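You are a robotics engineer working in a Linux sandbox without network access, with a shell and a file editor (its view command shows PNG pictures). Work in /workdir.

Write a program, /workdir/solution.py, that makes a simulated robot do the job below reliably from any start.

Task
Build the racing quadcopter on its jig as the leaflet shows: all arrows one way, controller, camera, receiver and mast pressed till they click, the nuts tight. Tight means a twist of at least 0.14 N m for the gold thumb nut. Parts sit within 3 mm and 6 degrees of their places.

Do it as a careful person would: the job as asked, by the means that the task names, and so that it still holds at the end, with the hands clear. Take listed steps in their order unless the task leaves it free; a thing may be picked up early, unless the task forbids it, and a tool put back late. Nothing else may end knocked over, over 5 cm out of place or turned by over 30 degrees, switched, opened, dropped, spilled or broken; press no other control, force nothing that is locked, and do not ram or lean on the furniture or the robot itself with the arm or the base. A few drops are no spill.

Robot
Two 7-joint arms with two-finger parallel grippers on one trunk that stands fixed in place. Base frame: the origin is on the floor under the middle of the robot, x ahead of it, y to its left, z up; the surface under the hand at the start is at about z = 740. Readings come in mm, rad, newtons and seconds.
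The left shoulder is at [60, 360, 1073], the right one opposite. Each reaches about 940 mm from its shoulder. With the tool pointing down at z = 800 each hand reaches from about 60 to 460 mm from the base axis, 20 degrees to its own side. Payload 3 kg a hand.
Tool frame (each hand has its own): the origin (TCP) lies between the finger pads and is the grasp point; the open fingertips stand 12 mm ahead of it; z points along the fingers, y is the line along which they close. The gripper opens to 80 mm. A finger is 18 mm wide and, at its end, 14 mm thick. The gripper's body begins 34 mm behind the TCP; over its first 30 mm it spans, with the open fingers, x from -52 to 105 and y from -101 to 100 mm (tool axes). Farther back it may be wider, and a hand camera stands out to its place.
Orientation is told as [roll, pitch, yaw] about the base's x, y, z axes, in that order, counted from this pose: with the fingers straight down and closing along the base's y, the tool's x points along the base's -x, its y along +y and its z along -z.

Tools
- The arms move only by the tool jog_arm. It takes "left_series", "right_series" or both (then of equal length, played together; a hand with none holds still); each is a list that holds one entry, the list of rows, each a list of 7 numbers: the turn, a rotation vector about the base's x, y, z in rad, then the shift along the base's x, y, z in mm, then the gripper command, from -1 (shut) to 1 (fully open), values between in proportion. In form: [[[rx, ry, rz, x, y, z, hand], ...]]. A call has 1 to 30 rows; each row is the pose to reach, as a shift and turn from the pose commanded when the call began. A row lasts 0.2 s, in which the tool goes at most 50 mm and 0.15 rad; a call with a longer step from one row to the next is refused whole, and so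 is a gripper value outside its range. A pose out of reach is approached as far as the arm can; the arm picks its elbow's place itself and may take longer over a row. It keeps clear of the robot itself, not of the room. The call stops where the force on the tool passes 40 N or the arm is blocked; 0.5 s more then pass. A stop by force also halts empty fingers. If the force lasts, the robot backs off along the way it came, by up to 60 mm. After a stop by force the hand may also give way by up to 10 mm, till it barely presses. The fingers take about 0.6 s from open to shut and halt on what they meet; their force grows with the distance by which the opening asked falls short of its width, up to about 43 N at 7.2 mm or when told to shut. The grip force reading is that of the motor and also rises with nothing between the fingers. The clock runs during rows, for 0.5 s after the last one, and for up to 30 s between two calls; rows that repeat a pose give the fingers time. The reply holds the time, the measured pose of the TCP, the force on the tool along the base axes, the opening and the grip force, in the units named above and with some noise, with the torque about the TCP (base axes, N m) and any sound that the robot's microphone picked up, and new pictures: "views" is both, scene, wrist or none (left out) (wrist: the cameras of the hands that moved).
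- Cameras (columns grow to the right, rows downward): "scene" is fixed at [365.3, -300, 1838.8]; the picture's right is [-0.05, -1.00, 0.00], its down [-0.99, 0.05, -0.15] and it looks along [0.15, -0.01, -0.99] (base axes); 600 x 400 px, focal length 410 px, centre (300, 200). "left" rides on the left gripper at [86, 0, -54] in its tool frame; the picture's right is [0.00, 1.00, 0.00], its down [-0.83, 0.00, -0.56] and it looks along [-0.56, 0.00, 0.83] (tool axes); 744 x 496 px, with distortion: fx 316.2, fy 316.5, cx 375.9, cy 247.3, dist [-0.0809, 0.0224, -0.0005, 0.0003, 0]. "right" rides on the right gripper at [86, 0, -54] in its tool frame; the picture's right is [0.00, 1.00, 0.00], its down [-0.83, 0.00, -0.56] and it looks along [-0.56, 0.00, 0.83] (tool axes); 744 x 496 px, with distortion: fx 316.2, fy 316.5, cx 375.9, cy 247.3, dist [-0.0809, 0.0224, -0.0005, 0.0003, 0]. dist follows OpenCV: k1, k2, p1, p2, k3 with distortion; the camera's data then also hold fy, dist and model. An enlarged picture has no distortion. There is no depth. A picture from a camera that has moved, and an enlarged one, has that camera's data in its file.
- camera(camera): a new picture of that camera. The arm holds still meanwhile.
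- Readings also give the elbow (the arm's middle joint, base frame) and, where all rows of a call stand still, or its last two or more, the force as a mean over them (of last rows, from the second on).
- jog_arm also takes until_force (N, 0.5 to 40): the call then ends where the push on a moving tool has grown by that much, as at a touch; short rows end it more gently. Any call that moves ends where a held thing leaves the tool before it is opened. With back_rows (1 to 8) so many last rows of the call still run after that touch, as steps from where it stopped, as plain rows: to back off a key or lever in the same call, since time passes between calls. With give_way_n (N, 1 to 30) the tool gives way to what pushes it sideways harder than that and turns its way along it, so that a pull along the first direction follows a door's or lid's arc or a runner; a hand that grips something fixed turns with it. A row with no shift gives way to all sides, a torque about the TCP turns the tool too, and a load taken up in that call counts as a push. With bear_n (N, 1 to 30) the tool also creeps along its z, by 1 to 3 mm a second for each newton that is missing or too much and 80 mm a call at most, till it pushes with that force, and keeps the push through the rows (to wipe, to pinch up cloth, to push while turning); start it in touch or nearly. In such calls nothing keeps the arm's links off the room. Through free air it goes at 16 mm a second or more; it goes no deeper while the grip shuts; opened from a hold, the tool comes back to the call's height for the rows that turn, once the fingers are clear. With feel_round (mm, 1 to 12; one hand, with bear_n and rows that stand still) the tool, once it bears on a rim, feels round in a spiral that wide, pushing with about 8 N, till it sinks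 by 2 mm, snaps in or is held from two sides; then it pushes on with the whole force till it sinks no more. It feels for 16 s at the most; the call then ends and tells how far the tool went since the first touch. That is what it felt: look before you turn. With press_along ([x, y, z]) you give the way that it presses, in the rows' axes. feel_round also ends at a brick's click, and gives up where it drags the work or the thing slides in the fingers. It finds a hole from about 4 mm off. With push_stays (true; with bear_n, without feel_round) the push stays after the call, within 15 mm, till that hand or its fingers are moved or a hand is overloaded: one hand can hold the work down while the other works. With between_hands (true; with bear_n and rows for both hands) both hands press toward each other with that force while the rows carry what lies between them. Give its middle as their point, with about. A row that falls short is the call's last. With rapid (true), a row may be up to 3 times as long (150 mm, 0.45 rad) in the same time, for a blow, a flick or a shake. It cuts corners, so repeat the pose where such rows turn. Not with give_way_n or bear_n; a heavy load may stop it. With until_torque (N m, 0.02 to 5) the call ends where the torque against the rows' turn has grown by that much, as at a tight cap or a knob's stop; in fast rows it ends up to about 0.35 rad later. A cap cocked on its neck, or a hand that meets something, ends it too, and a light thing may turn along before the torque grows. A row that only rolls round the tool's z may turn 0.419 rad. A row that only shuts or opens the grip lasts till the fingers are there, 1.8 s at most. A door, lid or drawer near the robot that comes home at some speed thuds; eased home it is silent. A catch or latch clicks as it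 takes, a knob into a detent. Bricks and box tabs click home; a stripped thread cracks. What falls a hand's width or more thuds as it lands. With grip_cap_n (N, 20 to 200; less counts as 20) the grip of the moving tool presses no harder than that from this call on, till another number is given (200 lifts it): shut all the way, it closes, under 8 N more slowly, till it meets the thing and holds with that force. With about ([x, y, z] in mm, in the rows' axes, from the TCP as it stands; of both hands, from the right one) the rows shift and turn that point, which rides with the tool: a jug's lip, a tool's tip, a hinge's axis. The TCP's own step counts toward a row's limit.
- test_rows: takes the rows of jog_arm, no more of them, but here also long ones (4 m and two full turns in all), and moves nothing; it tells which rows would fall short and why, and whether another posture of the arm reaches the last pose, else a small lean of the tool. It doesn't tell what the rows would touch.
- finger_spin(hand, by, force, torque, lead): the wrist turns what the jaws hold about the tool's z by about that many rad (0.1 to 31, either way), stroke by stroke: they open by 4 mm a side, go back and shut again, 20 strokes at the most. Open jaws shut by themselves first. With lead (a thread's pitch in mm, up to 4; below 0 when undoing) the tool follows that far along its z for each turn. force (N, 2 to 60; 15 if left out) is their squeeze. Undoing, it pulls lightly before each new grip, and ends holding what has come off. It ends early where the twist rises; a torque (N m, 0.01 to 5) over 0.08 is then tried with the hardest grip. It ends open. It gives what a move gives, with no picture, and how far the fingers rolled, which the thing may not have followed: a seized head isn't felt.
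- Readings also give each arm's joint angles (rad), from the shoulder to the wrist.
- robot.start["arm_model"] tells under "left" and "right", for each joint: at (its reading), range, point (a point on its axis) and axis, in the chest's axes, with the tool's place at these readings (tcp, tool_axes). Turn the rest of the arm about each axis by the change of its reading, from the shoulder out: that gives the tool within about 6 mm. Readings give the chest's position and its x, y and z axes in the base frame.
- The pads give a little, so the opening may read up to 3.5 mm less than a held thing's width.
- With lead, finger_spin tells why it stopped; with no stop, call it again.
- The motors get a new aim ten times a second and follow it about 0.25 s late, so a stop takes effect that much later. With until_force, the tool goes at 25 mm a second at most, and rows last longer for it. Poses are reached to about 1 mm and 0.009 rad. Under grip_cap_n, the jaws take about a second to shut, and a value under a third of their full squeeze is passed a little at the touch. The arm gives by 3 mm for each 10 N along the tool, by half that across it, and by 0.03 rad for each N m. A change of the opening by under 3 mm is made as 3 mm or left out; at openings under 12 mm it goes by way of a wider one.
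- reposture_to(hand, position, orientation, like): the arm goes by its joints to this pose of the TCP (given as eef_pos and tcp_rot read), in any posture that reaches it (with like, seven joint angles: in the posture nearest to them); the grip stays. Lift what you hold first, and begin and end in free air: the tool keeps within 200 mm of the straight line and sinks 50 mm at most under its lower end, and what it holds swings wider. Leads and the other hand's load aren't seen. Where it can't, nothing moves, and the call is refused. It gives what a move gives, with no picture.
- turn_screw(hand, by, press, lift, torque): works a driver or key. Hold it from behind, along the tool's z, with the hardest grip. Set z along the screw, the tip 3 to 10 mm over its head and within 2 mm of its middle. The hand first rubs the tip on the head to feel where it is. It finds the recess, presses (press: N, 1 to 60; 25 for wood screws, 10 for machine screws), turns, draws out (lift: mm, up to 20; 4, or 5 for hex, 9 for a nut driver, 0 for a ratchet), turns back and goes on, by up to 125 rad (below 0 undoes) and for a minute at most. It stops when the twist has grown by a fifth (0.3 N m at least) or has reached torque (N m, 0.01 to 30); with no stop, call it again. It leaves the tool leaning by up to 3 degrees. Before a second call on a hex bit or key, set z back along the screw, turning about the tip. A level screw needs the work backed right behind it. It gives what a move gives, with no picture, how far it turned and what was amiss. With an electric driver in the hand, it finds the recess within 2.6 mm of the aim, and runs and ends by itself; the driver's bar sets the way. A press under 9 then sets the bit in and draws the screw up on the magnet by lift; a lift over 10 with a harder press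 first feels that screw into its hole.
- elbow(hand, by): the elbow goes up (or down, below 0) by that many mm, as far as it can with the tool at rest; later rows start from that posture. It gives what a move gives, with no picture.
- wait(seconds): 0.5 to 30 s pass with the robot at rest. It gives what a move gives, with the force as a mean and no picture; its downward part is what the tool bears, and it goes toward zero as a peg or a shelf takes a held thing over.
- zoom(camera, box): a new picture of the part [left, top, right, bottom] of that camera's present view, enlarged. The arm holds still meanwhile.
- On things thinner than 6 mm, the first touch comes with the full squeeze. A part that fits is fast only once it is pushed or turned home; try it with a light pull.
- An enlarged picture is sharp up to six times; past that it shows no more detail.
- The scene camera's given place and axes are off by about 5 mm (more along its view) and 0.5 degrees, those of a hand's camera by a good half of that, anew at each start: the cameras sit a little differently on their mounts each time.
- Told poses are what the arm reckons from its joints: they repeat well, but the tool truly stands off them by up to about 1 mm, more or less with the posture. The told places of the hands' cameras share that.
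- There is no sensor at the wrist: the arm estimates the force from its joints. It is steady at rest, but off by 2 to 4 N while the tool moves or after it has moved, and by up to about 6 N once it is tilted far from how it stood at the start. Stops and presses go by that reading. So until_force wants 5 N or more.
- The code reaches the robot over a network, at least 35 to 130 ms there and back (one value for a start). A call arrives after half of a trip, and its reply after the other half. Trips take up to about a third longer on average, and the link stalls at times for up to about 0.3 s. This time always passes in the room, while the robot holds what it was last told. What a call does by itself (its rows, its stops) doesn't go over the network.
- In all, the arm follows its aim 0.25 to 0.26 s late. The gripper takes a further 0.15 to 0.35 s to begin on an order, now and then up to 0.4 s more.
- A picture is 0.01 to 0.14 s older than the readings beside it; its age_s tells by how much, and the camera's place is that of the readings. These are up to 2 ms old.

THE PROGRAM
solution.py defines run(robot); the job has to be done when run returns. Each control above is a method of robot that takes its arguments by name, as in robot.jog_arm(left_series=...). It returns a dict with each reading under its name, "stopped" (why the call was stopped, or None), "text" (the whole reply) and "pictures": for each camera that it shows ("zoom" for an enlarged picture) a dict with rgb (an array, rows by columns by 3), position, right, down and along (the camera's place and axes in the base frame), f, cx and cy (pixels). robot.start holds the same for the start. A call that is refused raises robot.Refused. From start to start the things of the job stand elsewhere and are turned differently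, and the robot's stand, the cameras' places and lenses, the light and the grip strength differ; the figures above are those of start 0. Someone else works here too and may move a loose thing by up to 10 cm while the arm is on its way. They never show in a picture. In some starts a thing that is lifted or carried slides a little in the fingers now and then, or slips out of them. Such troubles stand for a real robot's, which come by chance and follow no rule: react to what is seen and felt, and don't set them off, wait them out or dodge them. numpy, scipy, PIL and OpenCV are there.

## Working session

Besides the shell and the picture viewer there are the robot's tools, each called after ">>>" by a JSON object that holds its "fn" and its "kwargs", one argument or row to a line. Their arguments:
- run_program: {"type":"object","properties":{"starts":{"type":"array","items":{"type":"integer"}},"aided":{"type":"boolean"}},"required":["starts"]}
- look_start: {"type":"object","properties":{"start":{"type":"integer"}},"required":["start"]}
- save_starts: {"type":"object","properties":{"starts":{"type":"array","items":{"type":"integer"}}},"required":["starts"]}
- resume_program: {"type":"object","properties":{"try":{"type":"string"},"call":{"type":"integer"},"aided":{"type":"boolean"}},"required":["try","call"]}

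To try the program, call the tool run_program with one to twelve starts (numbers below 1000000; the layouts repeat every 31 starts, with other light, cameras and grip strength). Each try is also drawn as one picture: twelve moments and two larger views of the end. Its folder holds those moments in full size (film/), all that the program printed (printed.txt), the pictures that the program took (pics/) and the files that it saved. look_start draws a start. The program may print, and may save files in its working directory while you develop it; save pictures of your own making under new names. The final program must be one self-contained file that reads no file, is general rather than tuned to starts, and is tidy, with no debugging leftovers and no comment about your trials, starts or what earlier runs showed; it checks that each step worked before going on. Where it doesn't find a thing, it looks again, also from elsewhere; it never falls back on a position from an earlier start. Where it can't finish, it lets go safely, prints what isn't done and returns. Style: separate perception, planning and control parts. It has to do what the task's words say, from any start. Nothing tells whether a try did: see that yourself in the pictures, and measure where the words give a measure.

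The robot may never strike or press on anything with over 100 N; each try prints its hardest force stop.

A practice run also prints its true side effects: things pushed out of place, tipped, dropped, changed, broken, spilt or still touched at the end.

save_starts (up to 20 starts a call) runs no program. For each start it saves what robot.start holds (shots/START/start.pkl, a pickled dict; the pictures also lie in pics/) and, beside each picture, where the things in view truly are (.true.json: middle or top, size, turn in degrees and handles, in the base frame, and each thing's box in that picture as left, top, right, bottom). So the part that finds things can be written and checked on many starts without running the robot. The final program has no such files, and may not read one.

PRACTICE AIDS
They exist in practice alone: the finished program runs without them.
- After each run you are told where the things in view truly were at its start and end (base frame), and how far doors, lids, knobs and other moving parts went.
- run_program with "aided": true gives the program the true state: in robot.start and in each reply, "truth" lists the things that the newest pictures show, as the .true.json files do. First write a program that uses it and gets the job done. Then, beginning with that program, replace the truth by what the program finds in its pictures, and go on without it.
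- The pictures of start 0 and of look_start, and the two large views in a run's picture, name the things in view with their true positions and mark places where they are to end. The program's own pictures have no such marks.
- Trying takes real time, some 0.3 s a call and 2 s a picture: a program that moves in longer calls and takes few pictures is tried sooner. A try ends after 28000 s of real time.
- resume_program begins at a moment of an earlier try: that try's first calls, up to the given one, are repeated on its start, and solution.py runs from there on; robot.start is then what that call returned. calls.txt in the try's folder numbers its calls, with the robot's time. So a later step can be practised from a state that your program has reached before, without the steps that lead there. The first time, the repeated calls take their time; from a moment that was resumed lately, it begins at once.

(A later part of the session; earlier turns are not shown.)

View /workdir/tmp/o.png

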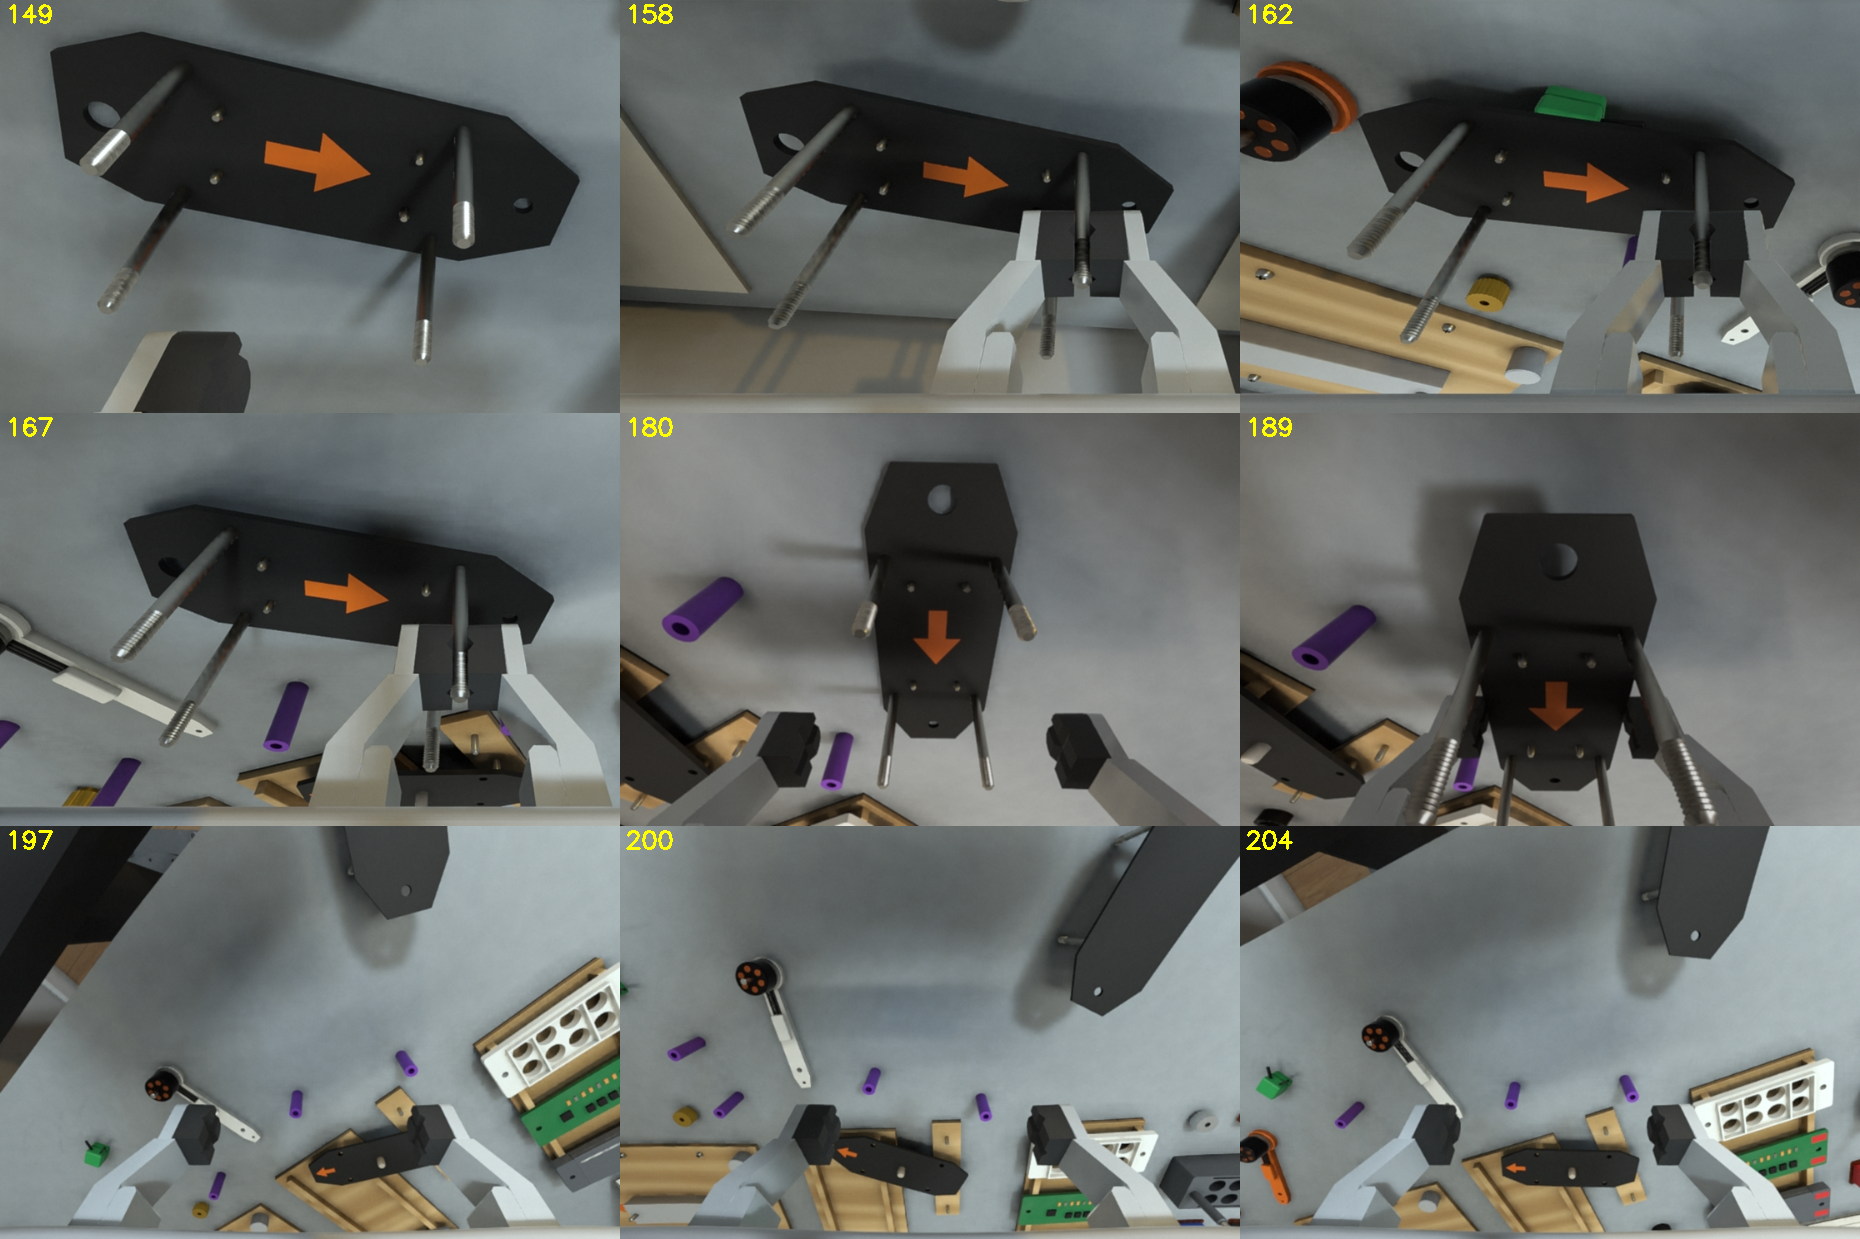

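```bash
cd /workdir; cat src/i_*
```

```text
# =====================================================================================
# Planning, part 3: grasps, ways to let go, and strokes that draw a far part nearer
# =====================================================================================

Grasp = namedtuple("Grasp", "pose opening pinch firm roomy cost")
Release = namedtuple("Release", "turns cost pose rest")
Stroke = namedtuple("Stroke", "start pull cost")
LEANS = np.array([0, 15, -15, 28, -26, -34, 40, 49, 55]) * DEG  # about the closing line; above zero the camera goes up
LEAN_AT_RELEASE = {"standoff": 9 * DEG, "mast": 9 * DEG, "nut": 15 * DEG, "camera": 20 * DEG, "receiver": 20 * DEG,
                   "controller": 30 * DEG, "power board": 30 * DEG}
HOES = ("orange arm", "white arm")
STROKE_TURNS, STROKE_SLOPES = range(-45, 46, 5), np.array([38, 32, 26, 21, 17]) * DEG
EASY_STRETCH = 688.0


def strain(stretch):
    return max(0.0, stretch - EASY_STRETCH) / 10


def tool_frame(across, ahead):
    pose = np.eye(4)
    ahead = unit(ahead - (ahead @ across) * across)
    pose[:3, :3] = np.c_[cross(across, ahead), across, ahead]
    return pose


def pinch_poses(pose, pinch):
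    """Each way to set the fingers at this pinch of a part: the tool's pose, its lean, whether it is square on, and
    the slope of the line between the two faces."""
    point, upright = apply(pose, pinch.point), pose[2, 2] > 0.85
    lines = np.outer((1, -1), unit(np.array(pinch.axis, float))) if pinch.axis else at_height(circle(0, 0, 1, 24), 0)
    for across in lines @ pose[:3, :3].T:
        if abs(across[2]) > (0.45 if pinch.axis or upright else 0.14):
            continue
        if upright:
            yield shift(*point) @ tool_frame(across, -pose[:3, 2]) @ shift(z=pinch.sink - 12), 0.0, True, across[2]
        for closing in [unit(across * [1, 1, 0])] * int(abs(across[2]) < 0.27) + [across] * int(abs(across[2]) > 0.14):
            for lean in LEANS[int(pose[2, 2] > 0.9995):]:
                inset = shift(4.5 * np.clip(lean / 0.5, -1, 1), 0, pinch.sink * (1 - 0.3 * abs(lean)) - 12)
                yield shift(*point) @ tool_frame(closing, -UP) @ turn(y=lean) @ inset, lean, False, across[2]


def skew_pinches(thing):
    """Pinches along level lines: across a motor arm's bar, or any way through a small part that isn't round from above.

    A finger is kept from between the receiver's antennas, where it would stick.
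    """
    if "plate" in thing.kind or thing.kind in ROUND and abs(thing.pose[2, 2]) > 0.7:
        return []
    middles = [np.r_[thing.shape.solids[0].middle[:2], thing.shape.middle[2]]]
    lines, pinches = at_height(circle(0, 0, 1, 24)[:12], 0), []
    if thing.kind in HOES:
        middles, lines = np.array([(x, 0, 4) for x in range(0, 105, 8)]), [unit(cross(UP, thing.pose[:3, 0]))]
    for middle, line in itertools.product(middles, lines):
        along, aside = np.array([line, cross(UP, line)]) @ thing.pose[:3, :3]
        points = part_points(thing.kind) - middle
        extent = points[np.abs(points @ aside) < 11] @ along
        point = middle + along * (extent.max() + extent.min()) / 2
        cost = 2.5 + (thing.kind in HOES) * abs(middle[0] - 48) / 25
        if thing.kind != "receiver" or abs(along[0]) < 0.6:
            pinches.append(Pinch(tuple(point), tuple(along), np.ptp(extent), 5, 0.8, cost, True))
    return pinches


def grasps(world, thing, things, pinches):
    """The grasps at these pinches of a part at which the hand touches none of these things, cheapest first."""
    found, spare = [], 0 if "plate" in thing.kind else 1
    for pinch in pinches:
        options = list(pinch_poses(thing.pose, pinch))
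        if not options:
            continue
        poses = np.array([option[0] for option in options])
        slants = np.array([option[3] for option in options]) - poses[:, 2, 1]
        limit = (apply(thing.pose, pinch.point)[2] - placed(poses, PAD[PAD[:, 1] == 0])[..., 2].min(1)
                 - np.abs(slants) * pinch.width / 2 - pinch.least + 1e-6)
        misses = world.misses_at(thing, pinch)
        shut = np.max([finger_rise(world, poses, width, things) + spare for width in [pinch.width] + [0] * pinch.skew]
                      + [palm_rise(world, poses, things + [thing])], axis=0)
        todo = np.flatnonzero(shut < limit)
        for play, price in ((13, 0.0), (7.5, 0.5)):
            opening = min(pinch.width + play, FULLY_OPEN)
            if not len(todo):
                break
            rise = np.maximum(shut[todo], finger_rise(world, poses[todo], opening, things + [thing]) + spare).clip(0)
            fits = rise < limit[todo]
            chosen, rise, todo = todo[fits], rise[fits], todo[~fits]
            if not len(chosen):
                continue
            final = poses[chosen].copy()
            final[:, 2, 3] += rise
            palm = placed(final, PALM_POINTS[::3])
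            roomy = palm_rise(world, final, things, ROOMY) < 0
            price = price + 0.5 * (finger_rise(world, final, opening, things, WIDE) > 1) + 0.5 * ~roomy
            price = price + 1.5 * ((world.clutter_at(palm) > palm[..., 2]).sum(1) > 2)
            for pose, index, room, extra in zip(final, chosen, roomy, price + rise / 8 + 1.5 * misses):
                _, lean, square, _ = options[index]
                firm = square and pinch.cost < 1 and misses < 2
                found.append(Grasp(pose, opening, pinch, firm, room, pinch.cost + abs(lean) * 1.5 + extra))
    return sorted(found, key=lambda grasp: grasp.cost)


def load_of(thing, tool, pinch):
    """The load as the fingers leave it when they shut at that pinch: square between their pads."""
    hold = inverse(tool) @ thing.pose
    point = apply(hold, pinch.point)
    if pinch.axis:
        line = hold[:3, :3] @ unit(np.array(pinch.axis, float))
        spin = cross(line * np.sign(line[1]), ACROSS) * ([0, 0, 1] if "plate" in thing.kind else 1)
    else:
        spin = cross(hold[:3, 2], hold[:3, 2] * [1, 0, 1])
    hold = shift(*point * [1, 0, 1]) @ turn(*spin) @ shift(*-point) @ hold
    if thing.kind == "standoff" and hold[2, 2] > 0:  # its two ends are alike
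        hold = hold @ shift(z=30) @ turn(x=np.pi)
    return Load(thing, hold, pinch)


def seat_options(world, seat, load):
    """The ways to bring a part to its seat, as (cost, tool pose, opening at which to let go), cheapest first."""
    spins = np.linspace(0, 2 * np.pi, 24, endpoint=False) if seat.kind in ROUND else [0]
    poses = np.array([world.jig.pose @ seat.pose @ turn(z=spin) @ inverse(load.hold) for spin in spins])
    things, width = world.fixed() + world.to_come(seat), load.pinch.width
    shut, options = hand_rise(world, poses, width, things), {}
    for play, price in ((5, 1.0), (8, 0.4), (13, 0.0)):
        opening = min(width + play, FULLY_OPEN)
        rise = np.maximum(shut, finger_rise(world, poses, opening, things))
        price = price + 0.5 * (finger_rise(world, poses, opening, things, WIDE) > 0.5)
        options.update({k: (price[k], poses[k], opening) for k in np.flatnonzero(rise < 0.6)})
    return sorted(options.values(), key=lambda option: option[0])


@functools.cache
def turns_to_upright(kind):
    """For each rest of a part, how many times it has to be set down anew until it stands upright."""
    ups = [rest[2, :3] for rest in rests(kind)]
    lines = [unit(np.array(pinch.axis or ALONG, float)) for pinch in PINCHES[kind]]
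    counts = [0] + [4] * (len(ups) - 1)
    for _, (a, b) in itertools.product(range(3), itertools.permutations(range(len(ups)), 2)):
        if ups[a] @ ups[b] > -0.3 and any(abs(line @ ups[a]) < 0.3 and abs(line @ ups[b]) < 0.3 for line in lines):
            counts[a] = min(counts[a], counts[b] + 1)
    return counts


def to_topple(load):
    """Whether the load is a motor arm that lies upside down, which no pinch can turn onto its side."""
    return load.pinch.skew and load.thing.kind in HOES and load.thing.pose[2, 2] < -0.5


def opening_for(load):
    return min(load.pinch.width + 9 + 15 * to_topple(load), FULLY_OPEN)


def releases(level, load):
    """The ways to set the load down at the origin of a bare table, best first.

    A skew load keeps its side down. Failing that it is put down aslant, like a propped plate, to settle by itself.
    """
    kind, shape, found, lay = load.thing.kind, load.thing.shape, [], rest_of(load.thing.kind, load.thing.pose)
    attitudes = [(rest, 0, 0) for number, rest in enumerate(rests(kind)) if number == lay or not load.pinch.skew]
    attitudes += [(grounded(shape, load.thing.pose), 0, 4)] * (load.pinch.skew or kind in PROPPED)
    if to_topple(load):
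        attitudes = [(grounded(shape, load.thing.pose @ turn(x=0.42 * way)), way, 0) for way in (1, -1)]
    hand = np.vstack([finger_points(opening_for(load))[::2], PALM_POINTS[::3]])
    margins = np.where(hand[:, 2] < -33, 3.0, 0.2)
    for rest, roll, price in attitudes:
        if kind in ROUND and rest_of(kind, rest):
            down = inverse(load.hold)[:2, 2]
            rest = rest @ turn(z=np.arctan2(-rest[2, 1], -rest[2, 0]) - np.arctan2(down[1], down[0]))
        tool = rest @ inverse(load.hold)
        if abs(tool[2, 1]) > 0.45:
            continue
        for lean in np.arange(0, LEAN_AT_RELEASE.get(kind, 6 * DEG) + 1e-6, 3 * DEG):
            pose = turn(*tool[:3, 1] * lean * np.sign(cross(tool[:3, 2], -UP) @ tool[:3, 1])) @ rest
            pose = raised(pose, -lowest(shape, pose))
            drop = max(0.0, (margins - apply(pose @ inverse(load.hold), hand)[:, 2]).max())
            if drop < (2.5 if shape.radius < 50 else 7) and (pose @ inverse(load.hold))[2, 2] < -0.35:
                end = laid_flat(kind, rest @ turn(x=roll), level, 1e4 * UP)
                found.append(Release(turns_to_upright(kind)[rest_of(kind, end)], price + 4 * lean + drop / 3,
                                     raised(pose, level + drop), end))
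                break
    return sorted(found, key=lambda release: release[:2])


def free_spots(world, thing, shoulders, avoid):
    """Places on the bare table, within easy reach from these shoulders, that have room for a part; best first."""
    jig, pitch = world.jig.middle, 5.0
    places = np.stack(np.mgrid[jig[0] - 340:jig[0] + 150:pitch, jig[1] - 420:jig[1] + 520:pitch], -1)
    taken = world.heights(places, WIDE, world.others(thing)) > world.level + 1
    taken |= world.clutter_at(places) > world.level + 1
    taken |= (np.abs(places - jig[:2]) < np.abs(world.jig.high - jig)[:2] + 15).all(-1)
    room = distance_transform_edt(np.pad(~taken, 1))[1:-1, 1:-1] * pitch
    reach = np.array([norm(places - shoulder[:2]) for shoulder in shoulders])
    cost = (-np.minimum(room - 0.8 * thing.shape.radius, 40) / 12
            + np.maximum(reach.max(0) - 660, 0) / 30 + np.maximum(420 - reach.min(0), 0) / 30
            + norm(places - thing.middle[:2]) / 600 + norm(places - jig[:2]) / 400)
    for out, distance in world.walls:
        cost += np.maximum(130 - distance + places @ out[:2], 0) / 30
    for other in avoid:
        cost += np.maximum(150 + thing.shape.radius / 2 - norm(places - other.middle[:2]), 0) / 15
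    cost[(room < min(thing.shape.radius, 34) + 4) | (reach.max(0) > 780)] = np.inf
    spots = []
    while len(spots) < 16 and np.isfinite(cost.min()):
        spots.append(places[np.unravel_index(cost.argmin(), cost.shape)])
        cost[norm(places - spots[-1]) < 35] = np.inf
    return spots


def is_hoe(load):
    """Whether a motor arm is held by its motor so that its bar slopes away from the hand."""
    bar = -load.hold[:3, 0]
    return load.thing.kind in HOES and bar[2] > 0.4 and abs(bar[1]) < 0.55 and inverse(load.hold)[0, 3] > 80


@functools.cache
def hoe_loads():
    """The best ways of holding a motor arm to draw things with."""
    hoe = Thing(HOES[0], np.eye(4), 0.0)
    poses = [pose for pose, lean, _, _ in pinch_poses(hoe.pose, MOTOR_PINCH) if round(lean / DEG) in (-34, 49, 55)]
    return list(filter(is_hoe, (load_of(hoe, pose, MOTOR_PINCH) for pose in poses)))


def hoe_poses(target, bearing):
    """Poses of a motor arm whose end dips behind a part, for a pull about that way: (cost, pose, turn from there)."""
    points, tip = apply(target.pose, part_points(target.kind)), SHAPES[HOES[0]].corners[:, 0].min()
    aims = [apply(target.pose, pinch.point) for pinch in PINCHES[target.kind] if pinch.cost < 1]
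    offsets = (0, 9, -9) if 25 < target.shape.radius < 50 else (0,)
    for aim, aside, offset in itertools.product(aims[:3 if target.shape.radius > 50 else 1], STROKE_TURNS, offsets):
        frame = flat(*aim[:2], target.low[2], bearing + aside * DEG) @ shift(y=offset)
        band = apply(inverse(frame), points)
        band = band[np.abs(band[:, 1]) < 9]
        top = band[:, 2].max()
        heights = {max(top - dip, min(2.5, top / 2)) for dip in (4, 9, 50)}
        for slope, height in itertools.product(STROKE_SLOPES, heights):
            behind = (band[:, 0] - np.maximum(band[:, 2] + 2 - height, 0) / np.tan(slope)).min() - 2.5
            cost = abs(aside) / 40 + abs(offset) / 18 - 3 * slope + 8 / max(top - height, 3)
            yield cost, frame @ shift(behind, 0, height) @ turn(y=-slope) @ shift(-tip), aside


def strokes(world, load, target, arm, things):
    """The ways to lower the bar's end behind a far part and to draw that toward the arm's shoulder, cheapest first."""
    bearing, points = np.arctan2(*(arm.shoulder - target.middle)[1::-1]), apply(target.pose, part_points(target.kind))
    bar, distances, pulls, options = apply(load.hold, part_points(load.thing.kind)), np.arange(8, 121, 8), {}, []
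    for aside in STROKE_TURNS:
        way = turn(z=bearing + aside * DEG)[:3, 0]
        track = points[:, :2] + distances[:, None, None] * way[:2]
        free = world.heights(track, WIDE, things).max(1) < target.low[2] + 2
        pulls[aside] = way * (distances[np.cumprod(free) > 0].max(initial=6) - 6)
    for cost, pose, aside in hoe_poses(target, bearing):
        start = pose @ inverse(load.hold)
        stretch = arm.stretch(start)
        for veer in {0, np.clip(aside, -20, 20)} if stretch < WRIST_REACH else ():
            pull = pulls[aside - veer]
            if norm(pull) > 35:
                options.append(Stroke(start, pull, cost + strain(stretch) + abs(veer) / 30 - norm(pull) / 40))

    def clear(tools):
        return ((hand_rise(world, tools, load.pinch.width, things, WIDE) < -2)
                & (world.rise(placed(tools, bar), WIDE, things) < -1))

    options.sort(key=lambda stroke: stroke.cost)
    for batch in (options[first:first + 40] for first in range(0, len(options), 40)):
        for start, pull, cost in itertools.compress(batch, clear(np.array([stroke.start for stroke in batch]))):
            pull = pull * np.cumprod(clear(np.array([shift(*pull * k / 11) @ start for k in range(1, 12)]))).sum() / 11
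            if norm(pull) > 35 and hand_rise(world, start[None], load.pinch.width, [target], WIDE)[0] < -2:
                yield Stroke(start, pull, cost)
```

```bash
cd /workdir; cat src/b_*; cat src/g_*
```

```text
# =====================================================================================
# The kit. A part's frame has its origin on the underside, x along the arrow and z up.
# =====================================================================================

def arrow(x, length, z):
    half = [(x - length / 2, 0.13 * length), (x, 0.13 * length), (x, 0.35 * length), (x + length / 2, 0)]
    return at_height(mirrored(half), z)


def hole(x, y, radius, z):
    return None, at_height(circle(x, y, radius), z)


def pin(x, y, radius, low, high, bevel, run=None):
    return lathe(x, y, (radius, low), (radius, high - (run or bevel)), (radius - bevel, high))


def four(x, y):
    return [(x, y), (x, -y), (-x, y), (-x, -y)]


def block(half_x, half_y, bevel, low, high):
    half = [(-half_x, half_y - bevel), (bevel - half_x, half_y), (half_x - bevel, half_y), (half_x, half_y - bevel)]
    return prism(mirrored(half), low, high)


def motor_arm(colour):
    """The origin is at the hole for the stud, and the motor lies along x."""
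    return Shape([(colour, prism(mirrored([(-21, 5), (-8, 8.5), (84, 7.1)]), 0, 5)),
                  (colour, cylinder(96, 0, 15.5, 0, 5)), (colour, rounded_box(34, 60, -5.8, 5.8, 3, 10, 1.2)),
                  ("black", box(60, 83, -3.9, 3.9, 4, 6.6)), (None, cylinder(96, 0, 12, 5, 10)),
                  ("black", pin(96, 0, 13.9, 10, 24, 0.8)), (None, pin(96, 0, 2.5, 24, 34, 0.5))],
                 [hole(0, 0, 2.7, 5), hole(-15, 0, 1.75, 5)]
                 + [hole(96 + x, y, 2.55, 24) for x, y in circle(0, 0, 8.5, 6)])


STUDS = four(40, 22)
POSTS = four(15.25, 15.25)
PLATE = prism(mirrored([(-75, 18), (-52, 29), (52, 29), (80, 14)]), 0, 3)
BOARD = mirrored([(-20.5, 16.5), (-19.33, 19.33), (-16.5, 20.5), (16.5, 20.5), (19.33, 19.33), (20.5, 16.5)])
STUD_HOLES = [hole(x, y, 2.8, 3) for x, y in STUDS]
KEY_HOLES = [hole(-5, 0, 2.7, 0), hole(5.5, 0, 1.7, 0)]

SHAPES = {
    "jig": Shape(
        [("wood", box(-124.3, 124.3, -106.3, 106.3, 0, 6)), (None, box(-71.75, 74.65, -19.8, 19.8, 6, 17.6)),
         (None, pin(-63, 0, 4.9, 17.6, 24.9, 0.8)), (None, pin(65.9, 0, 3, 17.6, 24.9, 0.8))]
        + [(None, cylinder(x, y, 11.75, 6, 20.6)) for x, y in four(107.5, 89.6)],
        [("orange", arrow(99.8, 35.8, 6))], spacing=2),
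    "rack": Shape(
        [("wood", box(-130, 130, -57.5, 57.5, 0, 5))]
        + [("wood", box(-130, 130, y - 4, y + 4, 5, 15)) for y in (-39.5, 39.5)], spacing=3),
    "peg strip": Shape(
        [("wood", box(-80, 80, -16, 16, 0, 5.5))] + [(None, cylinder(x, 0, 2.2, 5.5, 16)) for x in (-60, -20, 20, 60)],
        spacing=2),
    "leaflet": Shape(
        [("white", np.array([(x, y, z) for y in (-210, 210) for x, z in ((0, 0), (131, 266.5), (132, 266), (1, 0))])),
         (None, np.array([(x, y, z) for y in (-209, 209) for x, z in ((2, 0), (62, 120), (165, 0))]))], spacing=5),
    "bottom plate": Shape(
        [("black", PLATE)] + [(None, pin(x, y, 2.5, 3, 52.4, 1, 1.2)) for x, y in STUDS]
        + [(None, pin(x, y, 1.4, 3, 7.6, 0.5)) for x, y in four(29.39, 11.39)],
        [("orange", arrow(0, 32.2, 3.15)), hole(-63, 0, 5.25, 3), hole(66, 0, 3.25, 3)]),
    "orange arm": motor_arm("orange"),
    "white arm": motor_arm("white"),
    "deck plate": Shape(
        [("grey", PLATE)] + [(None, pin(x, y, 1.5, 3, 22.4, 0.6, 1.2)) for x, y in POSTS]
        + [(None, pin(x, 0, radius, 3, 8, 0.6)) for x, radius in ((-64, 2.5), (-53.5, 1.5), (56, 2.5), (66.5, 1.5))],
        [("orange", arrow(31, 14.1, 3.1)), ("black", at_height(mirrored([(-11.5, 11.5), (11.5, 11.5)]), 3.2))]
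        + STUD_HOLES),
    "power board": Shape(
        [("blue", prism(BOARD, 0, 9)), ("black", rod((-25, -9, 4.5), (-25, 9, 4.5), 4.35))],
        [("white", arrow(0, 20.1, 9)), ("black", at_height([(-9, -15), (9, -15), (9, -19), (-9, -19)], 9))]
        + [hole(x, y, 1.9, 9) for x, y in POSTS]),
    "controller": Shape(
        [("red", prism(BOARD, 4.3, 10)), ("black", prism(BOARD, 0, 4.3))],
        [("white", arrow(0, 20.1, 10))] + [hole(x, y, 1.9, 10) for x, y in POSTS]),
    "receiver": Shape(
        [("green", rounded_box(-10.9, 10.9, -9.4, 9.4, 6.4, 16, 1.4)), ("green", block(10.7, 9.2, 0.8, 0, 6.4))]
        + [("black", rod((-10.9, 5.2 * side, 11.7), (-26.8, 10.9 * side, 15.4), 1.3)) for side in (1, -1)],
        KEY_HOLES),
    "camera": Shape(
        [("yellow", rounded_box(-11, 11, -9.5, 9.5, 5.5, 24, 2.1)), ("yellow", block(10.9, 9.4, 1.2, 0, 5.5)),
         ("black", apply(shift(0, 0, 14.5) @ turn(0, np.pi / 2, 0), pin(0, 0, 6.9, 11, 20, 1)))], KEY_HOLES),
    "standoff": Shape([("purple", cylinder(0, 0, 6, 0, 30))], [hole(0, 0, 2.9, 30)]),
    "top plate": Shape(
        [("black", PLATE), (None, pin(0, 0, 4, 3, 12.2, 1))], [("orange", arrow(64, 22.2, 3.1))] + STUD_HOLES),
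    "nut": Shape([("yellow", cylinder(0, 0, 10.3, 3, 12)), (None, cylinder(0, 0, 7.3, 0, 3))],
                 [hole(0, 0, 2.8, z) for z in (12, 0)] * 3),  # the hole counts thrice, as the knurled rim tells little
    "mast": Shape(
        [("white", lathe(0, 0, (19, 36), (19, 41), (18.6, 42.5), (17.5, 43.6), (16, 44))),
         ("black", cylinder(0, 0, 14, 0, 9.5)), ("black", cylinder(0, 0, 8.6, 9.5, 12.2)),
         ("black", cylinder(0, 0, 4, 12.2, 36))]),
}


def alike(kind, other_kind):
    return SHAPES[kind].colours[0] == SHAPES[other_kind].colours[0] or "plate" in kind and "plate" in other_kind


ROUND = ("standoff", "nut", "mast")
SIDES = [(0, 1, 0), (0, -1, 0)]
ARM_FALLS = [(-0.07, 1, 0.08), (-0.07, -1, 0.08), (-0.22, 0.9, 1), (-0.22, -0.9, 1), (0, 0, 1)]
FALLEN = {  # the directions, in a part's frame, that can point down when it does not stand upright
    "bottom plate": [(0, 0, 1), (0, 1, 0.09), (0, -1, 0.09)], "orange arm": ARM_FALLS, "white arm": ARM_FALLS,
    "power board": [(0, 0, 1), (1, 0, 0)] + SIDES, "controller": [(0, 0, 1), (1, 0, 0), (-1, 0, 0)] + SIDES,
    "receiver": SIDES + [(0, 0, 1), (1, 0, 0)], "camera": SIDES + [(0, 0, 1), (-1, 0, 0)], "standoff": [(0, 1, 0)],
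    "nut": [(0, 0, 1), (0, 1, 0)], "mast": [(0, 1, -0.14), (0, 0, 1)]}
PROPPED = dict.fromkeys(("deck plate", "top plate"), [(0, 1, -0.62), (0, -1, -0.62)])  # likewise, against the studs


def grounded(shape, pose):
    """The pose shifted so that the shape touches the level of the origin, with its middle over that."""
    return shift(*-apply(pose, shape.middle)[:2], -lowest(shape, pose)) @ pose


def tipped(kind, down):
    """A thing's pose on a level top when that direction of its own points down."""
    down = unit(np.array(down, float))
    axis = np.cross(down, -UP)
    axis = unit(axis) if axis.any() else np.array([1.0, 0, 0])
    return grounded(SHAPES[kind], turn(*axis * np.arccos(-down[2])))


@functools.cache
def rests(kind):
    """The poses in which a thing can lie on a level top; upright comes first."""
    return [tipped(kind, down) for down in [-UP] + FALLEN.get(kind, [])]


def rest_of(kind, pose):
    """The number of the rest that this pose is nearest to."""
    if kind in ROUND:
        return int(np.argmin([abs(rest[2, 2] - pose[2, 2]) for rest in rests(kind)]))
    return int(np.argmax([rest[2, :3] @ pose[2, :3] for rest in rests(kind)]))


TOOL_DOWN = np.diag([-1.0, 1.0, -1.0, 1.0])
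FULLY_OPEN = 80.0


def finger_solids(width):
    """The two fingers, that far apart, in the tool's frame: pads, tips and their slanted stems."""
    side = [(-8.55, -5.3), (8.55, -5.3), (8.55, 9.85), (6.2, 12), (-6.2, 12), (-8.55, 9.85)]
    stem = [(8.55, 8.1, -5.3), (8.55, 15.6, -5.3), (10.6, 25.05, -22.5), (10.6, 17.4, -22.5)]
    finger = [np.array([(x, y, z) for x, z in side for y in faces]) for faces in ((-0.1, 9.45), (9.45, 14.3))]
    finger.append(np.array([(sign * x, y, z) for sign in (1, -1) for x, y, z in stem]))
    return [apply(turn(z=angle) @ shift(y=width / 2), solid) for angle in (0, np.pi) for solid in finger]


def palm_solids(width):
    """The rest of the hand: the fingers' roots, the body, the box and the camera on it, and the flange."""
    roots = [apply(turn(z=angle) @ shift(y=width / 2), box(-10.6, 10.6, 11, 26, -34, -22.5)) for angle in (0, np.pi)]
    body = np.vstack([box(-21, 21, -101, 101, -36, -34), box(-32, 32, -104, 104, -100, -60)])
    return roots + [body, box(-53, -26, -16, 16, -84, -46), box(26, 106, -22, 22, -85, -58),
                    box(72, 106, -16, 16, -60, -43), cylinder(0, 0, 48, -160, -88)]


@functools.lru_cache(maxsize=8)
def hand_shape(width):
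    return Shape([(None, solid) for solid in finger_solids(width) + palm_solids(width)[:3]], spacing=50)


# A seat: where a part belongs in the jig's frame, how far above that its holes meet the pins, and how it is made fast.
Seat = namedtuple("Seat", "kind pose entry fastening", defaults=[None])
ARM_SEATS = [Seat("orange arm" if x > 0 else "white arm", flat(x, y, 21, np.arctan2(np.sign(y), np.sign(x))), 49.4)
             for x, y in STUDS]
SEATS = ([Seat("bottom plate", shift(z=18), 7)] + ARM_SEATS
         + [Seat("deck plate", shift(z=26), 44.4), Seat("power board", shift(z=30), 18.4),
            Seat("controller", shift(z=39.1), 9.3, "click"), Seat("receiver", shift(-59, 0, 29), 5, "click"),
            Seat("camera", shift(61, 0, 29), 5, "click")]
         + [Seat("standoff", shift(x, y, 29), 41.4) for x, y in STUDS] + [Seat("top plate", shift(z=59), 11.4)]
         + [Seat("nut", shift(x, y, 62), 8.4, "thread") for x, y in STUDS] + [Seat("mast", shift(z=62), 9.2, "click")])
KIT = Counter(seat.kind for seat in SEATS)

# A pinch: a point between two faces, the line across them (None if the part is round there), their distance,
# how far past the point the fingertips should and must reach, and a cost. Those under 1 are firm enough for fitting.
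# In a skew pinch the pads do not lie flat on faces, so the part may turn between them.
Pinch = namedtuple("Pinch", "point axis width sink least cost skew", defaults=[False])
ALONG, ACROSS = (1, 0, 0), (0, 1, 0)


def edge_pinches(*places):
    return [Pinch((x, 0, 1.5), ACROSS, 58, 4, 0.8, abs(x) / 40) for x in places]


MOTOR_PINCH = Pinch((96, 0, 17), None, 27.8, 5, 2, 2)
ARM_PINCHES = [Pinch((46, 0, 2.5), ACROSS, 15.4, 4, 1, 0), Pinch((30, 0, 2.5), ACROSS, 15.8, 4, 1, 0.5),
               Pinch((62, 0, 2.5), ACROSS, 14.9, 4, 1, 0.6), MOTOR_PINCH,
               Pinch((47, 0, 5), (0, 0, 1), 10, 5, 0, 3), Pinch((72, 0, 3.3), (0, 0, 1), 6.6, 5, 0, 3.5)]
BOARD_PINCHES = [Pinch((0, 0, 5), ACROSS, 41, 4, 1, 0), Pinch((0, 0, 5), (0, 0, 1), 10, 5, 1, 2)] + [
    Pinch((0, 0, 5), (1, y, 0), 54.7, 4, 1, 3) for y in (1, -1)]
PINCHES = {
    "bottom plate": edge_pinches(0, 9, -9) + [Pinch((x, 0, 42), ACROSS, 49, 6, 2, 2) for x in (40, -40)]
    + [Pinch((x, y, 40), None, 5, 6, 3, 4) for x, y in STUDS],
    "deck plate": edge_pinches(0, 10, -10, 25, -25) + [Pinch((0, 0, 14), (1, y, 0), 46.1, 5, 2, 3) for y in (1, -1)]
    + [Pinch((0, y, 14), ALONG, 33.5, 5, 2, 2.5) for y in (15.25, -15.25)]
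    + [Pinch((x, 0, 14), ACROSS, 33.5, 5, 2, 2.5) for x in (15.25, -15.25)],
    "top plate": edge_pinches(0, 12, -12, 25, -25, 38, -38) + [Pinch((0, 0, 8), None, 8, 4, 2, 2.5)],
    "orange arm": ARM_PINCHES, "white arm": ARM_PINCHES,
    "power board": BOARD_PINCHES + [Pinch((-4.4, 0, 4.5), ALONG, 49.9, 4, 2, 1.5)],
    "controller": BOARD_PINCHES + [Pinch((0, 0, 5), ALONG, 41, 4, 1, 0.2)],
    "receiver": [Pinch((0, 0, 9), ACROSS, 18.8, 5, 2, 0), Pinch((0, 0, 8), (0, 0, 1), 16, 5, 2, 1)],
    "camera": [Pinch((0, 0, 14.5), ACROSS, 19, 5, 2, 0), Pinch((4.5, 0, 14.5), ALONG, 31, 8, 3, 1),
               Pinch((0, 0, 12), (0, 0, 1), 24, 6, 2, 1)],
    "standoff": [Pinch((0, 0, 24), None, 12, 5, 2.5, 0), Pinch((0, 0, 6), None, 12, 5, 2.5, 1),
                 Pinch((0, 0, 15), (0, 0, 1), 30, 5, 2.5, 1)],
    "nut": [Pinch((0, 0, 7.5), None, 20.2, 5, 2.5, 0), Pinch((0, 0, 6), (0, 0, 1), 12, 5, 2.5, 1)],
    "mast": [Pinch((0, 0, 38.5), None, 38, 6, 2.5, 0), Pinch((0, 0, 5), None, 28, 5, 2.5, 1.5),
             Pinch((0, 0, 22), (0, 0, 1), 44, 5, 2.5, 2)],
}
# =====================================================================================
# Planning, part 1: an arm's kinematics
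# =====================================================================================

WRIST_REACH = 710.0
BALL = unit(np.array([p for p in itertools.product((-1, -0.4, 0.4, 1), repeat=3) if np.abs(p).max() == 1]
                     + [*np.eye(3), *-np.eye(3)]))
BALL_RADII = np.array([85, 85, 58, 58, 50, 52, 54, 70, 66, 58, 54, 65, 65, 50.0])
BALL_SWAYS = np.array([1, 1, 0.5, 0.5, 0.1, 0.1, 0.1, 1, 1, 0.8, 0.6, 0, 0, 0])  # how much each moves with the elbow


class Arm:
    """Of the seven joints, the third swivels the elbow; it is chosen, and the others follow from the tool's pose."""

    def __init__(self, start, side):
        self.side, model = side, start["arm_model"][side]
        frame, origin = np.array(start["chest axes"]), np.array(start["chest position"])
        self.rest, self.limits = np.array(model["at"]), np.array(model["range"])
        points, axes = np.array(model["point"]) @ frame + origin, unit(np.array(model["axis"]) @ frame)
        self.tool = shift(*np.array(model["tcp"]) @ frame + origin)
        self.tool[:3, :3] = Rotation.from_matrix((np.array(model["tool_axes"]) @ frame).T).as_matrix()
        self.shoulder, self.sense, wrist = points[0], np.sign(axes[0, 2]), apply(inverse(self.tool), points[5])
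        self.wrist_behind, self.wrist_aside = -wrist[2], norm(wrist[:2])
        self.lines = np.stack([np.c_[points, np.ones(7)], np.c_[axes, np.zeros(7)]], -1)
        self.twists = np.zeros((7, 4, 4))
        self.twists[:, :3, :3] = np.cross(axes[:, None], np.eye(3)[None]).transpose(0, 2, 1)
        self.twists[:, :3, 3] = np.cross(points, axes)
        self.squares = self.twists @ self.twists

    def forward(self, joints):
        """The tool's pose, and each joint's place and axis; also for many postures at once."""
        angles = (joints - self.rest)[..., None, None]
        links = np.eye(4) + np.sin(angles) * self.twists + (1 - np.cos(angles)) * self.squares
        for k in range(1, 7):
            links[..., k, :, :] = links[..., k - 1, :, :] @ links[..., k, :, :]
        lines = links @ self.lines
        return links[..., 6, :, :] @ self.tool, lines[..., :3, 0], lines[..., :3, 1]

    def track(self, joints, pose):
        """The joints near these that reach the pose with the same swivel, or None."""
        for _ in range(25):
            tool, points, axes = self.forward(joints)
            spin = cv2.Rodrigues(pose[:3, :3] @ tool[:3, :3].T)[0].ravel()
            miss = np.concatenate([(pose[:3, 3] - tool[:3, 3]) / 1000, spin])
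            if norm(miss[:3]) < 2e-4 and norm(spin) < 1e-3:
                return joints
            slopes = np.vstack([cross(axes, tool[:3, 3] - points).T / 1000, axes.T]) * [1, 1, 0, 1, 1, 1, 1]
            change = slopes.T @ np.linalg.solve(slopes @ slopes.T + 1e-5 * np.eye(6), miss)
            joints = joints + change * min(1, 0.5 / np.abs(change).max())
        return None

    def stretch(self, pose):
        """How far from the shoulder the wrist is at the least, with the tool in this pose."""
        x, y, z = (self.shoulder - pose[:3, 3]) @ pose[:3, :3]
        return math.hypot(z + self.wrist_behind, math.hypot(x, y) - self.wrist_aside)

    def posture(self, pose, swivel=0.0):
        """The joints that reach the pose with the elbow up, or None."""
        if self.stretch(pose) > WRIST_REACH:
            return None
        behind = pose[:3, 3] - self.wrist_behind * pose[:3, 2] - self.shoulder
        joints = np.array([np.arctan2(behind[1], behind[0]) * self.sense - 0.8 * swivel, 0.5, swivel, 1.6, 0, 1.04, 0])
        tool, _, axes = self.forward(joints)
        joints[6] = np.arctan2(cross(tool[:3, 1], pose[:3, 1]) @ axes[6], tool[:3, 1] @ pose[:3, 1])
        joints = self.track(joints, pose)
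        if joints is not None:
            joints[6] = self.limits[6].mean() + wrap(joints[6] - self.limits[6].mean())
        return joints

    def slack(self, joints):
        """How far (rad) the joints are from the ends of their ranges; below zero also when the arm is too stretched."""
        stretch = norm(self.forward(joints)[1][5] - self.shoulder) - WRIST_REACH
        return min((joints - self.limits[:, 0]).min(), (self.limits[:, 1] - joints).min()) - max(stretch, 0) / 10

    def balls(self, postures):
        """For each posture, the middles of balls that cover the arm from the elbow on; the last three, the hand."""
        tools, points, axes = self.forward(postures)
        elbow, wrist, flange, beside = points[:, 3], points[:, 5], points[:, 6], 72 * axes[:, 5] * self.sense
        middles = [elbow + 45 * axes[:, 3], elbow - 45 * axes[:, 3], wrist, wrist + beside]
        middles += [flange - height * tools[:, :3, 2] for height in (20, 85, 150)]
        middles += [elbow + share * (wrist - elbow) + aside * beside
                    for share, aside in ((0.2, 0), (0.4, 0.2), (0.6, 0.7), (0.8, 1))]
        hand = placed(tools, np.array([(0, -55, -60), (0, 55, -60), (65, 0, -60)]))
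        return np.concatenate([np.stack(middles, 1), hand], 1)
```

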